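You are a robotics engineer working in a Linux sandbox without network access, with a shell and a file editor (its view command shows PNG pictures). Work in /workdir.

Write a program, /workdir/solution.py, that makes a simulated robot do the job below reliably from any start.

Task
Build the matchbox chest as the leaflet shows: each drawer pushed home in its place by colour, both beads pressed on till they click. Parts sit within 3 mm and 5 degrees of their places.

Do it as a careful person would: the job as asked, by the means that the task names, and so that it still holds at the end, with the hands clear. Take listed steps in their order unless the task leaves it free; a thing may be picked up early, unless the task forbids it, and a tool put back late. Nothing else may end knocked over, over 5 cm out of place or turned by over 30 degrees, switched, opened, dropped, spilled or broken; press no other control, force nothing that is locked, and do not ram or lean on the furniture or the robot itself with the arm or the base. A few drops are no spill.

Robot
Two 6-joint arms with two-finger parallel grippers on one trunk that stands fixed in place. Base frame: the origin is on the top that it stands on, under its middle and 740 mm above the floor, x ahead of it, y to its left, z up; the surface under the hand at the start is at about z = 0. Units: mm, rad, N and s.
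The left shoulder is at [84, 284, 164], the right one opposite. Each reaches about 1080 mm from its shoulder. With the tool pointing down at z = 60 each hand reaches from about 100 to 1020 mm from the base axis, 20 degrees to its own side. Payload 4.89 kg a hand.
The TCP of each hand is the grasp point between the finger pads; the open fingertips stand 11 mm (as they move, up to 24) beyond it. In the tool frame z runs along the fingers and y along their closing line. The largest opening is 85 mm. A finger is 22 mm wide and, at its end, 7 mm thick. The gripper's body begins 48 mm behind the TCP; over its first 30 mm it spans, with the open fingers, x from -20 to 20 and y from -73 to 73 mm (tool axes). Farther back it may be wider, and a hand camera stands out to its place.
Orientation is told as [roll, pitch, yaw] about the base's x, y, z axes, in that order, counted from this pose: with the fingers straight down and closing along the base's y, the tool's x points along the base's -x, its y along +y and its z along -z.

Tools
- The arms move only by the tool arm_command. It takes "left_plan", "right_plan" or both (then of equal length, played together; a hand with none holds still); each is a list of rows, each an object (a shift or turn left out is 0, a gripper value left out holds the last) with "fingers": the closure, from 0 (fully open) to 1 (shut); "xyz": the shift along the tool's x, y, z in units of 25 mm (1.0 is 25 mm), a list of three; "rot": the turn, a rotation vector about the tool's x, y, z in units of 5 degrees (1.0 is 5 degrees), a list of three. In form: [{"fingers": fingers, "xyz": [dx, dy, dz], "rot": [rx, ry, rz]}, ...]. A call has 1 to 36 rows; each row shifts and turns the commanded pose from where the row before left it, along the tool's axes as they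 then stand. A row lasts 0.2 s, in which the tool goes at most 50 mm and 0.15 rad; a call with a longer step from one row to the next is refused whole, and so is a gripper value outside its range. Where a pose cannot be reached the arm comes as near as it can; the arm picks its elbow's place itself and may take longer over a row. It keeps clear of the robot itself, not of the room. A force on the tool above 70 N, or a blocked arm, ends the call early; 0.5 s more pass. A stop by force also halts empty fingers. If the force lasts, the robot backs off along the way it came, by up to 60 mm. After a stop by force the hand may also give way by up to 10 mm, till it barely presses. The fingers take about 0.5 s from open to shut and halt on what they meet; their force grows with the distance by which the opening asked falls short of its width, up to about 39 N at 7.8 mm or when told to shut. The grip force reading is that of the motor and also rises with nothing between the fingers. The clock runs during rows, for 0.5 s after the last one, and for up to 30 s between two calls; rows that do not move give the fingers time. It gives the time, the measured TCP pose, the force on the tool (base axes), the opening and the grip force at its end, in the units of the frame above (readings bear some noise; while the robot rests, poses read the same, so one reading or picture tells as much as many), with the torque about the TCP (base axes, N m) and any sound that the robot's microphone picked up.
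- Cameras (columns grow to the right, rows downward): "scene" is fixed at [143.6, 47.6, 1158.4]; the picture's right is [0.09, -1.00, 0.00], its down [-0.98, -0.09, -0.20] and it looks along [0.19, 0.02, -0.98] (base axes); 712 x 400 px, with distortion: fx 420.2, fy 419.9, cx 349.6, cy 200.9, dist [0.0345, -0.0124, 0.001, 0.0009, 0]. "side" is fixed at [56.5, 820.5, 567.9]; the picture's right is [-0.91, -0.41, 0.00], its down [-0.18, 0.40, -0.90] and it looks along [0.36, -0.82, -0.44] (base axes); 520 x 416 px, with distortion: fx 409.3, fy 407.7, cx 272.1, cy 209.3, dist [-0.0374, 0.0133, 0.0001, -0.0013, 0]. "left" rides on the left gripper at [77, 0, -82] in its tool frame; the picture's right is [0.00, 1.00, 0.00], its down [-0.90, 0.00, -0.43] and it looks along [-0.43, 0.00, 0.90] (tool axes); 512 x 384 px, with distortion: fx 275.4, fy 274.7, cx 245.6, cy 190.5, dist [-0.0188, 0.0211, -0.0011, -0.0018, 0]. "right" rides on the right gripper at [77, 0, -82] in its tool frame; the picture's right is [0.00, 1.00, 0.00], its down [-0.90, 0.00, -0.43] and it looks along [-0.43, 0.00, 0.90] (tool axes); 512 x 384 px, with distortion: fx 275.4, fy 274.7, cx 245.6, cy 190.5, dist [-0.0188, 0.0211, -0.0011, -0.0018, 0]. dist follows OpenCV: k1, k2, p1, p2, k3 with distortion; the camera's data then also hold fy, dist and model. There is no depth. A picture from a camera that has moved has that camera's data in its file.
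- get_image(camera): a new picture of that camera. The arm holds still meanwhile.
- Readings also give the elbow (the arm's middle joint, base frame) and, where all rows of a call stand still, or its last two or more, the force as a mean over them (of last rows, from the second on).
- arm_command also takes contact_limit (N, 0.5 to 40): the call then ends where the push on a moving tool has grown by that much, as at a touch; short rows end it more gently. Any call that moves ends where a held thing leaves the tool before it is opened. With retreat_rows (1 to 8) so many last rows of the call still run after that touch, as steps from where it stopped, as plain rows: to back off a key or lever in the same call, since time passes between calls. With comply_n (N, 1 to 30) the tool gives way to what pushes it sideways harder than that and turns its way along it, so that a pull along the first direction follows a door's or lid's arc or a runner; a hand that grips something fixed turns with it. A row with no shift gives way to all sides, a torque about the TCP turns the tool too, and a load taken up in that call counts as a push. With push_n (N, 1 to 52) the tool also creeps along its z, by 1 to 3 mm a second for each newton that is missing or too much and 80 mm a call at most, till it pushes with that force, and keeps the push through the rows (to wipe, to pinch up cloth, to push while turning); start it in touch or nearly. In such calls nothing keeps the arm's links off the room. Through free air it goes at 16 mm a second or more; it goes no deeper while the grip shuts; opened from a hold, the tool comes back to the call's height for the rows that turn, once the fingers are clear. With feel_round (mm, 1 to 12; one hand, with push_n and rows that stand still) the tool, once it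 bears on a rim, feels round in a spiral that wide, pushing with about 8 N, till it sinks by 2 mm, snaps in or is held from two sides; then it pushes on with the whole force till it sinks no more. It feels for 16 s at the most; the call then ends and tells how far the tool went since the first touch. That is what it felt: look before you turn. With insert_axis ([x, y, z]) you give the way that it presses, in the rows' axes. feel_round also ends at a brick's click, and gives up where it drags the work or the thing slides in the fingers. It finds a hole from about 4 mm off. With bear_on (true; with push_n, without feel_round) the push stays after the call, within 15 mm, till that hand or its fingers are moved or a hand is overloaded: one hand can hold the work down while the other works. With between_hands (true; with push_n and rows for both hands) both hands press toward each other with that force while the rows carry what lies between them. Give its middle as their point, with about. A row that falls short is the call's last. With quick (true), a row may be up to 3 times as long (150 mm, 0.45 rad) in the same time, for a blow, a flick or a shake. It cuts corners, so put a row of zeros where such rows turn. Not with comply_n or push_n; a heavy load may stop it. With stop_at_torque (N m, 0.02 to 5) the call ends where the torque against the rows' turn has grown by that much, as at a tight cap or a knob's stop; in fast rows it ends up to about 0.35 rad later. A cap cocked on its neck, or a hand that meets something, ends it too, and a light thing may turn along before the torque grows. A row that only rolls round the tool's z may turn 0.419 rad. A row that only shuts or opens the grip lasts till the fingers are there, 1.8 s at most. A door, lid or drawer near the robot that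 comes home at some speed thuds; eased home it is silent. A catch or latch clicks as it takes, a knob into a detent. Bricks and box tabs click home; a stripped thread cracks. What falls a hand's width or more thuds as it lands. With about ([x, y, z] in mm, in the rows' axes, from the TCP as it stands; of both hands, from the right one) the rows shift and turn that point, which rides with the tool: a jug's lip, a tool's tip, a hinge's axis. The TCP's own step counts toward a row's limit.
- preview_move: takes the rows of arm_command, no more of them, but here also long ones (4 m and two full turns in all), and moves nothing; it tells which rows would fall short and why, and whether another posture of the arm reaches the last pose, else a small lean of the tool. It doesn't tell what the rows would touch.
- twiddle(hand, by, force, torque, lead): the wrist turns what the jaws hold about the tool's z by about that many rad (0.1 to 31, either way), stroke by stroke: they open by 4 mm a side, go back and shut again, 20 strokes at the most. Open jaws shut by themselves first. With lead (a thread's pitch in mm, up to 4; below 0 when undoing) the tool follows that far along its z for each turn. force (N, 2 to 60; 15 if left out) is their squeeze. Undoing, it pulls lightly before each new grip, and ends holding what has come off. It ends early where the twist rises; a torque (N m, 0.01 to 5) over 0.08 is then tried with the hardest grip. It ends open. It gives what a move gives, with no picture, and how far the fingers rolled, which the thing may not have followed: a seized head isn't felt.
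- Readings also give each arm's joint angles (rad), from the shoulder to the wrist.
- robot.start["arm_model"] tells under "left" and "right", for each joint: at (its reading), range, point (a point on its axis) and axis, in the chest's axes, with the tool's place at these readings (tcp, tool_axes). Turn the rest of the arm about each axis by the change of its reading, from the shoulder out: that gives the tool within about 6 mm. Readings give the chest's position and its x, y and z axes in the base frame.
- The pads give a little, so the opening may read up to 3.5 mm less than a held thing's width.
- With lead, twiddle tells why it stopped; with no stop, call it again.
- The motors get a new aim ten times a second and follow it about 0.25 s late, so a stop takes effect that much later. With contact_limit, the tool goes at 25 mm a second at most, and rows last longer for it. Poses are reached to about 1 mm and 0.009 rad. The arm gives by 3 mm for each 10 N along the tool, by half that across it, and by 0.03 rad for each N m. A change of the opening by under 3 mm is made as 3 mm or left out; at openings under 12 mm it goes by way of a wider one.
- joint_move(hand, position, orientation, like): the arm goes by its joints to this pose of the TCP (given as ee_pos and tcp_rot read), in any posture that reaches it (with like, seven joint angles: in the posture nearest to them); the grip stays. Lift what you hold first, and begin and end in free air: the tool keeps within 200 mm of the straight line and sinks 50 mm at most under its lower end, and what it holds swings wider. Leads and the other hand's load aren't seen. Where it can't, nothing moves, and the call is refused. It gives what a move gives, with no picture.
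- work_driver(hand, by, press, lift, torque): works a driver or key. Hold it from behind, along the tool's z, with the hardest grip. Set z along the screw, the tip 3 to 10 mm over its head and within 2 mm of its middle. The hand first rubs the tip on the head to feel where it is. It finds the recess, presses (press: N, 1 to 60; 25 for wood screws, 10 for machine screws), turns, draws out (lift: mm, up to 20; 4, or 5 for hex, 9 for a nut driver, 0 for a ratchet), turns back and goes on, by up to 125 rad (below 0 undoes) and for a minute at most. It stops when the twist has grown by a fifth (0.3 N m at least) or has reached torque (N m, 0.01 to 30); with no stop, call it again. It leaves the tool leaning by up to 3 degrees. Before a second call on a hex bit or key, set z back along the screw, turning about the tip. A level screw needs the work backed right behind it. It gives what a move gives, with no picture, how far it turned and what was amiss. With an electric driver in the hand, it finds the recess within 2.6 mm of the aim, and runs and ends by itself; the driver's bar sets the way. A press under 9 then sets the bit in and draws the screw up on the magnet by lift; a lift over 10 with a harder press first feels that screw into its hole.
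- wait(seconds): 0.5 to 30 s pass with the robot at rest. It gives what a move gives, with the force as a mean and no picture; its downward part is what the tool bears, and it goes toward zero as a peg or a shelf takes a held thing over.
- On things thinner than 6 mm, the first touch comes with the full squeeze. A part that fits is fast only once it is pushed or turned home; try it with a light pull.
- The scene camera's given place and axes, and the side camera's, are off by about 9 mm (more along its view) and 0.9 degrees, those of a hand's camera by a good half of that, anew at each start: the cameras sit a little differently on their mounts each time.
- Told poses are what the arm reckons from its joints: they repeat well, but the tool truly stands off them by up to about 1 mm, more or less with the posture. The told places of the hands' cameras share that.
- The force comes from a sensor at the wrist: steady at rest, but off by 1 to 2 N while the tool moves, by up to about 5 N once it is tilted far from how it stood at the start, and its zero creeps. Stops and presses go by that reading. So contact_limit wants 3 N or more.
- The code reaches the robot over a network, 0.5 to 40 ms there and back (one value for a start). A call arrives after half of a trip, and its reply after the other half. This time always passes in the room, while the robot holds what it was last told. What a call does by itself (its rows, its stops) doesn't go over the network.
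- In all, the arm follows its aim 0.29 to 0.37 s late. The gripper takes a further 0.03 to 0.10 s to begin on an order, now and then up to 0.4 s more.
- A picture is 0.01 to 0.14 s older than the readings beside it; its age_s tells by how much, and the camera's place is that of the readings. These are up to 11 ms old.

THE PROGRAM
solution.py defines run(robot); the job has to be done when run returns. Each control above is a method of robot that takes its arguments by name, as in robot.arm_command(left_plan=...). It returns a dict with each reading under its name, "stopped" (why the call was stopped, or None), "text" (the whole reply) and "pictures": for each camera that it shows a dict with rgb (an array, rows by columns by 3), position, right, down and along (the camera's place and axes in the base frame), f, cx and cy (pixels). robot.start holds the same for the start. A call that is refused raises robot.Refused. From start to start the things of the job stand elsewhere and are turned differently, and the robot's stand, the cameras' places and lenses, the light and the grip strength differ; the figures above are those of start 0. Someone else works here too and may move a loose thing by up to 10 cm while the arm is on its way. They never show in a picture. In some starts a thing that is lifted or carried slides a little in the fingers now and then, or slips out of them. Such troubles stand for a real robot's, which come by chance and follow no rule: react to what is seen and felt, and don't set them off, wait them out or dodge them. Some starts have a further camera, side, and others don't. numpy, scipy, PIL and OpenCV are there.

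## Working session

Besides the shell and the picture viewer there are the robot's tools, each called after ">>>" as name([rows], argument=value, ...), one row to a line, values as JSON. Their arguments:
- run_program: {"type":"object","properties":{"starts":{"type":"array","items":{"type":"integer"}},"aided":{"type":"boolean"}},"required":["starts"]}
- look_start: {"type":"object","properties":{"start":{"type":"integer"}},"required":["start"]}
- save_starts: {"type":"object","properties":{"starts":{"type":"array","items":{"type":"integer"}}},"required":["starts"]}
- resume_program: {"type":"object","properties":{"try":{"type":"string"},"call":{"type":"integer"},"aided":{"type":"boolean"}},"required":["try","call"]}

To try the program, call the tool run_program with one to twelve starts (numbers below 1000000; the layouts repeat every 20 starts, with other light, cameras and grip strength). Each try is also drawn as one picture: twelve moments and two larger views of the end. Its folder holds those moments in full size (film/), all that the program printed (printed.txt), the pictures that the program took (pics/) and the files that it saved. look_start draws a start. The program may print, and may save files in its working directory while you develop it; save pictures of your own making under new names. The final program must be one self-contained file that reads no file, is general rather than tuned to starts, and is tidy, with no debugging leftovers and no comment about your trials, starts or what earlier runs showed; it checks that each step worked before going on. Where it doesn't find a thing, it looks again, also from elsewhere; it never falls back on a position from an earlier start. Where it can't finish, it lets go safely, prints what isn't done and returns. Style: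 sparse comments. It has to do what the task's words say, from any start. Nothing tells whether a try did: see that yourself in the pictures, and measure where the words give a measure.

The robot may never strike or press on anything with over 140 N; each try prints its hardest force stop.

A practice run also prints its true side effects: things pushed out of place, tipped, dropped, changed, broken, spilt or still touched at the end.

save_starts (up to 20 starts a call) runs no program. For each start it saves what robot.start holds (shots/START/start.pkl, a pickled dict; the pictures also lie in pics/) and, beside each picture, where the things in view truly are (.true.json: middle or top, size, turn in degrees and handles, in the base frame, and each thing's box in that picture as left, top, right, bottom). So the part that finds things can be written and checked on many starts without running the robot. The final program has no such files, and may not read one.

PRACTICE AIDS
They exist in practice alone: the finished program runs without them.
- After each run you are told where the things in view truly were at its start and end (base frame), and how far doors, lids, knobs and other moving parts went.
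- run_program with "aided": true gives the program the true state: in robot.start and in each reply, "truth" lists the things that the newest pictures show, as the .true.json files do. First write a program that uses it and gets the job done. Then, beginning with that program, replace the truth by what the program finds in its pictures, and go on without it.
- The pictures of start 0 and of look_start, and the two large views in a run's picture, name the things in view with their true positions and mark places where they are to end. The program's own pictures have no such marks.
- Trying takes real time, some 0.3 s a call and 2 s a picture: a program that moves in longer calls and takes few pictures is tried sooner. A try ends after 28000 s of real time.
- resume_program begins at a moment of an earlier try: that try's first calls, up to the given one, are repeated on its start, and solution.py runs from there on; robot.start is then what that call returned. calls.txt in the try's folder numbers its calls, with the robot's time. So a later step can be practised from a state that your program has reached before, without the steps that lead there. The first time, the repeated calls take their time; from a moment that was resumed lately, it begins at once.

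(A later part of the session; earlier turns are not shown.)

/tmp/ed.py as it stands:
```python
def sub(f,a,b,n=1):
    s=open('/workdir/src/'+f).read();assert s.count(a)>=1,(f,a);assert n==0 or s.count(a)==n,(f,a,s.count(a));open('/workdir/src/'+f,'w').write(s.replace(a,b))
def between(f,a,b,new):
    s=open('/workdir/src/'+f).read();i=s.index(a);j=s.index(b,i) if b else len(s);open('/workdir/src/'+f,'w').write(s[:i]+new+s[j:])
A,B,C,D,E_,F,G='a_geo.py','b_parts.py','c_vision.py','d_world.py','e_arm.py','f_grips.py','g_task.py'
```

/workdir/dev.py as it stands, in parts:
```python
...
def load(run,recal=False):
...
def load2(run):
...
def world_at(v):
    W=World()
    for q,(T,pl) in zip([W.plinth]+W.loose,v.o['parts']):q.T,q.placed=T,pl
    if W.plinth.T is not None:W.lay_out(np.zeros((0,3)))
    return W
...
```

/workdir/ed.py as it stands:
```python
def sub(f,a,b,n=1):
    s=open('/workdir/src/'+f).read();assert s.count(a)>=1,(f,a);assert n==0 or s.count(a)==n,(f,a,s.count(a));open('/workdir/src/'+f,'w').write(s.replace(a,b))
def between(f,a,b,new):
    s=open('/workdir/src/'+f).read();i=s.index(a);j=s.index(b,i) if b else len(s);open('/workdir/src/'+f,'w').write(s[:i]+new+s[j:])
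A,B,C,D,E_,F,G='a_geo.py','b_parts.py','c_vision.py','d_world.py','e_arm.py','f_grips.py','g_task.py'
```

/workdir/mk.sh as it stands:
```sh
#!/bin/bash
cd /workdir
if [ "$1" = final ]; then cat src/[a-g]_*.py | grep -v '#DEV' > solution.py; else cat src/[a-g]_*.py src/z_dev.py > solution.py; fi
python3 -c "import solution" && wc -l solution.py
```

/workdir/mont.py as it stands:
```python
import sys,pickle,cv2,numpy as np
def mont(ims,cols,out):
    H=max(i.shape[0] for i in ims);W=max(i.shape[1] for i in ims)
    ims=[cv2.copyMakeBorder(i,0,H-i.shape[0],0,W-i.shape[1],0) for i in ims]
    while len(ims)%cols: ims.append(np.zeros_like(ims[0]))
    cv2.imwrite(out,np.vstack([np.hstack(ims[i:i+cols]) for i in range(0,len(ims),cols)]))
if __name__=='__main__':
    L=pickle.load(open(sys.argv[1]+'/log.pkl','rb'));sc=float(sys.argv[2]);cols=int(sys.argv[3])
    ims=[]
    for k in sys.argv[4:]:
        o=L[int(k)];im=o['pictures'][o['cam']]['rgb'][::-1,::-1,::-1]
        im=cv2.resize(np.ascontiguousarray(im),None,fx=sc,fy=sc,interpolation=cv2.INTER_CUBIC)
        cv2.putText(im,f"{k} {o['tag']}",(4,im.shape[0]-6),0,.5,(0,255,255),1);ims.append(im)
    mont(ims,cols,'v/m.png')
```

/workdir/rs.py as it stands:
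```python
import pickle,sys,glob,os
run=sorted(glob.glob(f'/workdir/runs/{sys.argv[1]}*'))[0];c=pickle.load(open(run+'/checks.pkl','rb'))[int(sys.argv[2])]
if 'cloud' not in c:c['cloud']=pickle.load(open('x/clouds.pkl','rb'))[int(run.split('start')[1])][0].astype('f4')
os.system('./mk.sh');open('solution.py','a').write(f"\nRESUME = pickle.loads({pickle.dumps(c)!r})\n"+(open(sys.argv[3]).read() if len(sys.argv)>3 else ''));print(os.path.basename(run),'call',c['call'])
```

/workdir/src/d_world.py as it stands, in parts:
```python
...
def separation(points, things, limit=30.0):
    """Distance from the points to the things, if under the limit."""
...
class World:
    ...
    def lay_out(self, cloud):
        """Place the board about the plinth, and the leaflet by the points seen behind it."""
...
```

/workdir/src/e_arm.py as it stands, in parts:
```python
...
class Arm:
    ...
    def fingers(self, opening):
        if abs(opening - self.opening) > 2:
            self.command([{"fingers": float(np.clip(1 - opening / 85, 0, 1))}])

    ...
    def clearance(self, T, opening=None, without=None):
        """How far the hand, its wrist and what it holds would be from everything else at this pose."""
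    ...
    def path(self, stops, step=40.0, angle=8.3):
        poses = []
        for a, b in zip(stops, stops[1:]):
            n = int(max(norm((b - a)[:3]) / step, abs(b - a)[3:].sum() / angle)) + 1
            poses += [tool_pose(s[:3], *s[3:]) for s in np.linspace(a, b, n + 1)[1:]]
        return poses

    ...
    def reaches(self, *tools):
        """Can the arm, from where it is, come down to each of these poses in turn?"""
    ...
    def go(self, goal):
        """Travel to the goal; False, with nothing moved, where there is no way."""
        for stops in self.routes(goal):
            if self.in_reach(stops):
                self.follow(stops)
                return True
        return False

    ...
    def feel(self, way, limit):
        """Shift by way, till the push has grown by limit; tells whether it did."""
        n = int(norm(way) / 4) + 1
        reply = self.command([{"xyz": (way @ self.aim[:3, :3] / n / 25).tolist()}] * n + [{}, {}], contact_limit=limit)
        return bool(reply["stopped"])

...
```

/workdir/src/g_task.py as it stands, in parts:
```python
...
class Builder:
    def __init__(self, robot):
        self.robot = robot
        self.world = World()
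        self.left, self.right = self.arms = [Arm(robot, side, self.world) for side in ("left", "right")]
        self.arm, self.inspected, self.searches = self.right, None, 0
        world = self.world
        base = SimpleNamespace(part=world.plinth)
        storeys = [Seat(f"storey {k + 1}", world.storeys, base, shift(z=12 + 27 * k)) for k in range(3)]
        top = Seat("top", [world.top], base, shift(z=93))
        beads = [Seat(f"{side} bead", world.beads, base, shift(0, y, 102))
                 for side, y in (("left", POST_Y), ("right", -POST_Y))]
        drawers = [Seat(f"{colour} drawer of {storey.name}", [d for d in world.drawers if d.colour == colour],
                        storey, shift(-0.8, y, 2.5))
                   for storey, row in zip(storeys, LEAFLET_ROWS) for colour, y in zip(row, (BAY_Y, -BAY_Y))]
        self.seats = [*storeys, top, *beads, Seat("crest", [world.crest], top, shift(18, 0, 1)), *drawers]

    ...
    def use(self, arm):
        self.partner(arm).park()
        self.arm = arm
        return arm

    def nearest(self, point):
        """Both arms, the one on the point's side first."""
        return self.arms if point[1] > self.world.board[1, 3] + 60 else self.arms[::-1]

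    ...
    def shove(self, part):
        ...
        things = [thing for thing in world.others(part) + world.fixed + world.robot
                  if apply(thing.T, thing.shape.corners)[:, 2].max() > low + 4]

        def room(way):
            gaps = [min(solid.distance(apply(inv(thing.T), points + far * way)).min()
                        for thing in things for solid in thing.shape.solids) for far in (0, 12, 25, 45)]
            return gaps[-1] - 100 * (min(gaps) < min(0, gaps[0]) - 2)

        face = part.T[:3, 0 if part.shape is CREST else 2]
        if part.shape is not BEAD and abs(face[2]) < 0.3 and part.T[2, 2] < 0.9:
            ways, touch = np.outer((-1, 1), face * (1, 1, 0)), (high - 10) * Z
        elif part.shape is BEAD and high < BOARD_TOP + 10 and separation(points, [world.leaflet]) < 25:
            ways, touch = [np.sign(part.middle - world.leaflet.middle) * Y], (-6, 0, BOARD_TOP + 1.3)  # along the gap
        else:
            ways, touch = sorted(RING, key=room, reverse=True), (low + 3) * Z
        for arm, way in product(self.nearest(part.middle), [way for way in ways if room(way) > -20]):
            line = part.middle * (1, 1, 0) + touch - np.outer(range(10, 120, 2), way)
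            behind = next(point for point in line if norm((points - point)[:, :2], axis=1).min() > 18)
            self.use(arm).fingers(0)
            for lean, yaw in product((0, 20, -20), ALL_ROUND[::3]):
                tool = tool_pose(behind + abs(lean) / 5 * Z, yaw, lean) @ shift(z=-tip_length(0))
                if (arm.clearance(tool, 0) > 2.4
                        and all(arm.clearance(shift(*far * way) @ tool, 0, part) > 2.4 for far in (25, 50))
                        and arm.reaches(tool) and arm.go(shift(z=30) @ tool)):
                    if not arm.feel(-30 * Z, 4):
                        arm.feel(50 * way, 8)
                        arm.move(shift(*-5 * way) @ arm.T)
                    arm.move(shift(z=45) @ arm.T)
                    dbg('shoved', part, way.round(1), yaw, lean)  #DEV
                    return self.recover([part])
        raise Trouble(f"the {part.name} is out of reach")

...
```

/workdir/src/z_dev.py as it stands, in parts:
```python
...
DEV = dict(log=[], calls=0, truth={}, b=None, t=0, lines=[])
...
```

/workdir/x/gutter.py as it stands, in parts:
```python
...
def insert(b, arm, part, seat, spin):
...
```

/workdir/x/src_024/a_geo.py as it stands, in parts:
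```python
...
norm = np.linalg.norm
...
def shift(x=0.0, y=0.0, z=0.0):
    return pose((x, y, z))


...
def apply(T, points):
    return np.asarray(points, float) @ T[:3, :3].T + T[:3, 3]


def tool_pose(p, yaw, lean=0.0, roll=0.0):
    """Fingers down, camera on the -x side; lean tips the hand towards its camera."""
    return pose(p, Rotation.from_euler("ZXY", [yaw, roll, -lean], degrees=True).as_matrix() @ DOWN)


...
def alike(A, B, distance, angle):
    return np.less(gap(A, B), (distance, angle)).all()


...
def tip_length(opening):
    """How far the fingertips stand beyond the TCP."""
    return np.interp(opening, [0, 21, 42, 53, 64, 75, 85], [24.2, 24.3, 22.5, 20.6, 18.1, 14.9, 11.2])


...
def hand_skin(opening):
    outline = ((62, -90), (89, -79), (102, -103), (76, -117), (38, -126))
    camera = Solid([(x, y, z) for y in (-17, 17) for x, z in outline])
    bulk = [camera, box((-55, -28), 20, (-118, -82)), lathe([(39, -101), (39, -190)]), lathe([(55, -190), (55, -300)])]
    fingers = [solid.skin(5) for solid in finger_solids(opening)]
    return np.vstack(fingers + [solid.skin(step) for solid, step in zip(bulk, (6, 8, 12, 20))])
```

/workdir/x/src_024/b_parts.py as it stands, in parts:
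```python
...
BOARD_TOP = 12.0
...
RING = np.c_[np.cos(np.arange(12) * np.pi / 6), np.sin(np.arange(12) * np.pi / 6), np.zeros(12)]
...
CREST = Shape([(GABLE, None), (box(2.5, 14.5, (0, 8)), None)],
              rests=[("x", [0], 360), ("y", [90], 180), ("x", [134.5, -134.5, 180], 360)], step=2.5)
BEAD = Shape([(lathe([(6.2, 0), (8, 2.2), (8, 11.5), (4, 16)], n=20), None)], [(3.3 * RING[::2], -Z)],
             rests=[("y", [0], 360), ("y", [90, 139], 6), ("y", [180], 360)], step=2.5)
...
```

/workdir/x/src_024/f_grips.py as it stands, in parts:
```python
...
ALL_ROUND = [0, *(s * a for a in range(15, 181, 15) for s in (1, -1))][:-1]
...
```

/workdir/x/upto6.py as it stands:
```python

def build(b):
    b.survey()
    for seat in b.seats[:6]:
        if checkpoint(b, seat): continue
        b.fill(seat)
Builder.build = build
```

```bash
cd /workdir; python3 - <<'E'
from ed import *
between(G,'''        face = part.T[:3, 0 if''','''                    if not arm.feel(-30''','''        face = part.T[:3, 0 if part.shape is CREST else 2]
        if part.shape is not BEAD and abs(face[2]) < 0.3 and part.T[2, 2] < 0.9:
            ways, aims = np.outer((-1, 1), face * (1, 1, 0)), [(high - 10) * Z]
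        elif part.shape is BEAD and high < BOARD_TOP + 10 and separation(points, [world.leaflet]) < 25:
            ways = [np.sign(part.middle - world.leaflet.middle) * Y]  # along the gap between board and leaflet
            aims = list(product((2, 0), (0,), BOARD_TOP + np.array([-1.5, 0, 1.3])))
        else:
            ways, aims = sorted(RING, key=room, reverse=True), [(low + 3) * Z]
        for arm, way, aim in product(self.nearest(part.middle), [way for way in ways if room(way) > -20], aims):
            line = part.middle * (1, 1, 0) + aim - np.outer(range(10, 120, 2), way)
            behind = next(point for point in line if norm((points - point)[:, :2], axis=1).min() > 18)
            self.use(arm).fingers(0)
            for lean, yaw in product((0, -15, 15), ALL_ROUND[::3]):
                tool = tool_pose(behind, yaw, lean) @ shift(-11 * np.sign(lean), 0, -tip_length(0))
                if (not any(alike(tool, tried, 4, 10) for tried in self.shoves) and arm.clearance(tool, 0) > 2.4
                        and all(arm.clearance(shift(*far * way) @ tool, 0, part) > 2.4 for far in (25, 50))
                        and arm.reaches(tool) and arm.go(shift(z=30) @ tool)):
                    self.shoves.append(tool)
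''')
sub(G,'''            aims = list(product((2, 0), (0,), BOARD_TOP + np.array([-1.5, 0, 1.3])))''','''            aims = [(x, 0, BOARD_TOP + z) for z in (-1.5, 0, 1.3) for x in (2, 0)]''')
sub(G,'self.arm, self.inspected, self.searches = self.right, None, 0','self.arm, self.inspected, self.searches, self.shoves = self.right, None, 0, []')
sub(G,"way.round(1), yaw, lean)  #DEV","way.round(1), yaw, lean, aim)  #DEV")
E
python3 - <<'E'
import sys;sys.path.insert(0,'/workdir')
from dev import *
T=tool_pose((0,0,0),0,-15)@shift(11,0,-tip_length(0));P=apply(T,hand_skin(0));print(P[P[:,2].argsort()[:3]].round(1))
T=tool_pose((0,0,0),0,15)@shift(-11,0,-tip_length(0));P=apply(T,hand_skin(0));print(P[P[:,2].argsort()[:3]].round(1))
E
python3 rs.py 026_start7 5 x/upto6.py
```

```text
[[0. 0. 0.]
 [0. 0. 0.]
 [0. 7. 0.]]
[[ 0.   0.   0. ]
 [ 0.  -4.9  0. ]
 [ 0.  -7.   0. ]]
1820 solution.py
026_start7 call 411
```

>>> resume_program(try="026_start7", call=411)

```text
start 7: the program ran to its end; ended at 759 s after 56 calls; force stops 0; side effects: none; picture: runs/027_start7/film.png
truly, at the start (base frame, mm): chest storey middle [474.0, 125.0, 26.0], turned -90.0 degrees; matchbox drawer middle [447.0, -238.0, 22.0], turned -96.0 degrees; matchbox drawer middle [439.0, -312.0, 22.0], turned -90.0 degrees; chest storey middle [386.0, 114.0, 26.0], turned 77.0 degrees; matchbox drawer middle [464.0, -423.0, 22.0], turned 88.0 degrees; matchbox drawer middle [314.0, -220.0, 22.0], turned -90.0 degrees; chest storey middle [218.0, 127.0, 25.0], turned -163.0 degrees; matchbox drawer middle [302.0, -312.0, 22.0], turned -149.0 degrees; matchbox drawer middle [301.0, -465.0, 22.0], turned -4.0 degrees; chest top middle [484.0, 308.0, 17.0], turned 124.0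 degrees; crest middle [284.0, 275.0, 33.0], turned -90.0 degrees; corner bead middle [186.0, -139.0, 8.0], turned 90.0 degrees; corner bead middle [239.0, -197.0, 20.0], turned -44.0 degrees; chest kit leaflet middle [637.0, -58.0, 133.0], turned -90.0 degrees; chest plinth middle [389.0, -70.0, 68.0], turned -90.0 degrees; chest kit board middle [374.0, -70.0, 11.0], turned -90.0 degrees
truly, at the end (base frame, mm): chest storey middle [389.0, -70.0, 92.0], turned -90.0 degrees; matchbox drawer middle [447.0, -238.0, 22.0], turned -96.0 degrees; matchbox drawer middle [439.0, -312.0, 22.0], turned -90.0 degrees; chest storey middle [389.0, -70.0, 65.0], turned -90.0 degrees; matchbox drawer middle [464.0, -423.0, 22.0], turned 88.0 degrees; matchbox drawer middle [314.0, -220.0, 22.0], turned -90.0 degrees; chest storey middle [389.0, -71.0, 38.0], turned -90.0 degrees; matchbox drawer middle [302.0, -312.0, 22.0], turned -149.0 degrees; matchbox drawer middle [301.0, -465.0, 22.0], turned -4.0 degrees; chest top middle [390.0, -71.0, 110.0], turned -90.0 degrees; crest middle [284.0, 275.0, 33.0], turned -90.0 degrees; corner bead middle [389.0, -13.0, 122.0], turned -134.0 degrees; corner bead middle [532.0, -124.0, 8.0], turned -72.0 degrees; beech block middle [284.0, -645.0, 14.0], turned -90.0 degrees; stain bottle middle [164.0, -632.0, 39.0], turned -90.0 degrees; burnisher middle [89.0, -632.0, 39.0], turned -90.0 degrees
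right bead: the bead is out of reach
Not done: right bead, crest, blue drawer of storey 1, green drawer of storey 1, red drawer of storey 2, blue drawer of storey 2, green drawer of storey 3, red drawer of storey 3.
```

```bash
cd /workdir; cat > t40.py <<'E'
from dev import *
V,c=load2('027_start7');v=V[3];W=world_at(v)
W.lay_out(pickle.load(open("runs/027_start7/checks.pkl","rb"))[5]["cloud"])
print(W.leaflet.shape.corners.round(1))
class R:
    start=dict(right_tcp_rot=[0,0,0],right_ee_pos=[300,-300,200],right_opening=0,right_ft_force=[0,0,0])
a=Arm(R,'right',W);b=[b for b in W.beads if not b.placed][0];print(b.middle)
for y in(-99,-206):
  for lean in(0,-5,-10,-15):
    for z in(10.5,12,13.3):
        row=[]
        for x in(537,535,533,531,529,527):
            T=tool_pose((x,y,z),0,lean)@shift(-11*np.sign(lean),0,-tip_length(0));P=apply(T,hand_skin(0))
            row.append(f'{a.clearance(T,0,b):5.1f}/{separation(P,[W.leaflet]):4.1f}')
        print(y,lean,z,*row)
E
OMP_NUM_THREADS=1 python3 t40.py
```

```text
[[ 532.5 -279.5    0. ]
 [ 695.1 -279.5  280. ]
 [ 736.  -279.5    0. ]
 [ 534.9  167.4    0. ]
 [ 697.5  167.4  280. ]
 [ 738.4  167.4    0. ]]
[ 532.77672067 -124.57144922    8.29203853]
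-99 0 10.5  -7.3/-7.3  -5.6/-5.6  -3.8/-3.8  -2.1/-2.1  -0.4/-0.4  -0.2/ 1.3
-99 0 12  -6.6/-6.6  -4.8/-4.8  -3.1/-3.1  -1.4/-1.4   0.4/ 0.4   1.3/ 2.1
-99 0 13.3  -5.9/-5.9  -4.2/-4.2  -2.4/-2.4  -0.7/-0.7   1.0/ 1.0   2.6/ 2.7
-99 -5 10.5   1.1/ 2.2   1.0/ 3.9   0.8/ 5.7   0.6/ 7.4   0.4/ 9.1   0.4/10.9
-99 -5 12   2.5/ 3.0   2.3/ 4.7   2.1/ 6.4   2.1/ 8.1   1.9/ 9.9   1.7/11.6
-99 -5 13.3   3.6/ 3.6   3.6/ 5.3   3.4/ 7.1   3.2/ 8.8   3.0/10.5   2.8/12.3
-99 -10 10.5  -2.6/-2.6  -0.9/-0.9   0.9/ 0.9   1.3/ 2.6   0.9/ 4.3   0.6/ 6.1
-99 -10 12  -1.8/-1.8  -0.1/-0.1   1.6/ 1.6   2.4/ 3.4   2.4/ 5.1   2.1/ 6.8
-99 -10 13.3  -1.2/-1.2   0.5/ 0.5   2.3/ 2.3   3.7/ 4.0   3.4/ 5.7   3.0/ 7.5
-99 -15 10.5 -12.6/-12.6 -10.8/-10.8  -9.1/-9.1  -7.4/-7.4  -5.7/-5.7  -3.9/-3.9
-99 -15 12 -11.8/-11.8 -10.1/-10.1  -8.4/-8.4  -6.6/-6.6  -4.9/-4.9  -3.2/-3.2
-99 -15 13.3 -11.2/-11.2  -9.4/-9.4  -7.7/-7.7  -6.0/-6.0  -4.3/-4.3  -2.5/-2.5
-206 0 10.5  -7.8/-7.8  -6.1/-6.1  -4.3/-4.3  -2.6/-2.6  -0.9/-0.9  -0.2/ 0.9
-206 0 12  -7.0/-7.0  -5.3/-5.3  -3.6/-3.6  -1.9/-1.9  -0.1/-0.1   1.3/ 1.6
-206 0 13.3  -6.4/-6.4  -4.7/-4.7  -2.9/-2.9  -1.2/-1.2   0.5/ 0.5   2.3/ 2.3
-206 -5 10.5   1.1/ 1.7   1.0/ 3.4   0.8/ 5.2   0.6/ 6.9   0.4/ 8.6   0.4/10.4
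-206 -5 12   2.5/ 2.5   2.3/ 4.2   2.1/ 5.9   2.1/ 7.7   1.9/ 9.4   1.7/11.1
-206 -5 13.3   3.1/ 3.1   3.6/ 4.9   3.4/ 6.6   3.2/ 8.3   3.0/10.0   2.8/11.8
-206 -10 10.5  -3.1/-3.1  -1.3/-1.3   0.4/ 0.4   1.3/ 2.1   0.9/ 3.8   0.6/ 5.6
-206 -10 12  -2.3/-2.3  -0.6/-0.6   1.1/ 1.1   2.4/ 2.9   2.4/ 4.6   2.1/ 6.3
-206 -10 13.3  -1.7/-1.7   0.1/ 0.1   1.8/ 1.8   3.5/ 3.5   3.4/ 5.3   3.0/ 7.0
-206 -15 10.5 -13.1/-13.1 -11.3/-11.3  -9.6/-9.6  -7.9/-7.9  -6.1/-6.1  -4.4/-4.4
-206 -15 12 -12.3/-12.3 -10.6/-10.6  -8.9/-8.9  -7.1/-7.1  -5.4/-5.4  -3.7/-3.7
-206 -15 13.3 -11.7/-11.7  -9.9/-9.9  -8.2/-8.2  -6.5/-6.5  -4.7/-4.7  -3.0/-3.0
```

```bash
cd /workdir; python3 - <<'E'
from ed import *
sub(G,"for z in (-1.5, 0, 1.3) for x in (2, 0)]","for z in (0.2, 1.4) for x in (3, 1, -1, -6)]")
sub(G,"product((0, -15, 15), ALL_ROUND[::3])","product((0, -6, 20, -20), ALL_ROUND[::3])")
E
python3 rs.py 026_start7 5 x/upto6.py
```

```text
1820 solution.py
026_start7 call 411
```

>>> resume_program(try="026_start7", call=411)

```text
start 7: the program ran to its end; ended at 1104 s after 255 calls; force stops 0; side effects: none; picture: runs/028_start7/film.png
truly, at the start (base frame, mm): chest storey middle [474.0, 125.0, 26.0], turned -90.0 degrees; matchbox drawer middle [447.0, -238.0, 22.0], turned -96.0 degrees; matchbox drawer middle [439.0, -312.0, 22.0], turned -90.0 degrees; chest storey middle [386.0, 114.0, 26.0], turned 77.0 degrees; matchbox drawer middle [464.0, -423.0, 22.0], turned 88.0 degrees; matchbox drawer middle [314.0, -220.0, 22.0], turned -90.0 degrees; chest storey middle [218.0, 127.0, 25.0], turned -163.0 degrees; matchbox drawer middle [302.0, -312.0, 22.0], turned -149.0 degrees; matchbox drawer middle [301.0, -465.0, 22.0], turned -4.0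 degrees; chest top middle [484.0, 308.0, 17.0], turned 124.0 degrees; crest middle [284.0, 275.0, 33.0], turned -90.0 degrees; corner bead middle [186.0, -139.0, 8.0], turned 90.0 degrees; corner bead middle [239.0, -197.0, 20.0], turned -44.0 degrees; chest kit leaflet middle [637.0, -58.0, 133.0], turned -90.0 degrees; chest plinth middle [389.0, -70.0, 68.0], turned -90.0 degrees; chest kit board middle [374.0, -70.0, 11.0], turned -90.0 degrees
truly, at the end (base frame, mm): chest storey middle [389.0, -71.0, 92.0], turned -90.0 degrees; matchbox drawer middle [447.0, -238.0, 22.0], turned -96.0 degrees; matchbox drawer middle [439.0, -312.0, 22.0], turned -90.0 degrees; chest storey middle [389.0, -70.0, 65.0], turned -90.0 degrees; matchbox drawer middle [464.0, -423.0, 22.0], turned 88.0 degrees; matchbox drawer middle [314.0, -220.0, 22.0], turned -90.0 degrees; chest storey middle [390.0, -71.0, 38.0], turned -90.0 degrees; matchbox drawer middle [302.0, -312.0, 22.0], turned -149.0 degrees; matchbox drawer middle [301.0, -465.0, 22.0], turned -4.0 degrees; chest top middle [390.0, -71.0, 110.0], turned -90.0 degrees; crest middle [284.0, 275.0, 33.0], turned -90.0 degrees; corner bead middle [389.0, -13.0, 122.0], turned -134.0 degrees; corner bead middle [389.0, -128.0, 122.0], turned -74.0 degrees; beech block middle [284.0, -645.0, 14.0], turned -90.0 degrees; stain bottle middle [164.0, -632.0, 39.0], turned -90.0 degrees; burnisher middle [89.0, -632.0, 39.0], turned -90.0 degrees
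Not done: crest, blue drawer of storey 1, green drawer of storey 1, red drawer of storey 2, blue drawer of storey 2, green drawer of storey 3, red drawer of storey 3.
```

```bash
cd /workdir; grep -E "FORCED|examined bead|shoved|TROUBLE|staging|plan |=====|not gripped|press|STOPP|cpu" runs/028_start7/dbg.txt | cut -c1-140 | head -40; python3 rs.py 026_start18 5 x/upto6.py
```

```text
[0 0s p0] ===== 5 right bead
[10 596s p3] examined bead [ 532.9 -124.6    8.3] y-90 t0 0.7 3
[20 631s p3] shoved bead [ 532.9 -124.6    8.3] y-90 t0 [-0. -1. -0.] 0 -6 (3, 0, 12.2)
[43 672s p10] examined bead [ 532.9 -159.8    8.7] y-90 t0 0.72 3
[53 707s p10] shoved bead [ 532.9 -159.8    8.7] y-90 t0 [-0. -1. -0.] 0 -6 (3, 0, 12.2)
[75 749s p17] examined bead [ 532.5 -195.1    8.2] y-90 t0 0.72 3
[85 784s p17] shoved bead [ 532.5 -195.1    8.2] y-90 t0 [-0. -1. -0.] 0 -6 (3, 0, 12.2)
[108 827s p24] examined bead [ 532.7 -230.5    8.2] y-90 t0 0.74 3
[118 861s p24] shoved bead [ 532.7 -230.5    8.2] y-90 t0 [-0. -1. -0.] 0 -6 (3, 0, 12.2)
[140 904s p31] examined bead [ 532.6 -265.9    8.3] y-90 t0 0.72 3
[150 938s p31] shoved bead [ 532.6 -265.9    8.3] y-90 t0 [-0. -1. -0.] 0 -6 (3, 0, 12.2)
[172 976s p38] examined bead [ 532.3 -301.2    8.1] y-90 t0 0.72 3
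[182 1007s p38] shoved bead [ 532.3 -301.2    8.1] y-90 t0 [-0. -1. -0.] 0 -6 (3, 0, 12.2)
[207 1048s p46] examined bead [ 532.4 -337.9    8.1] y-90 t0 0.75 4
[209 1048s p46] plan right cost 1.2 30 [ 0. -0. -0.] [-0. -0.  0.]
[242 1092s p50] press 25 -0.5001032177183617 [-5.5 -3.3 25.2]
[255 1104s p53] cpu 118
1820 solution.py
026_start18 call 368
```

```bash
cd /workdir; ./mk.sh
```

```text
1820 solution.py
```

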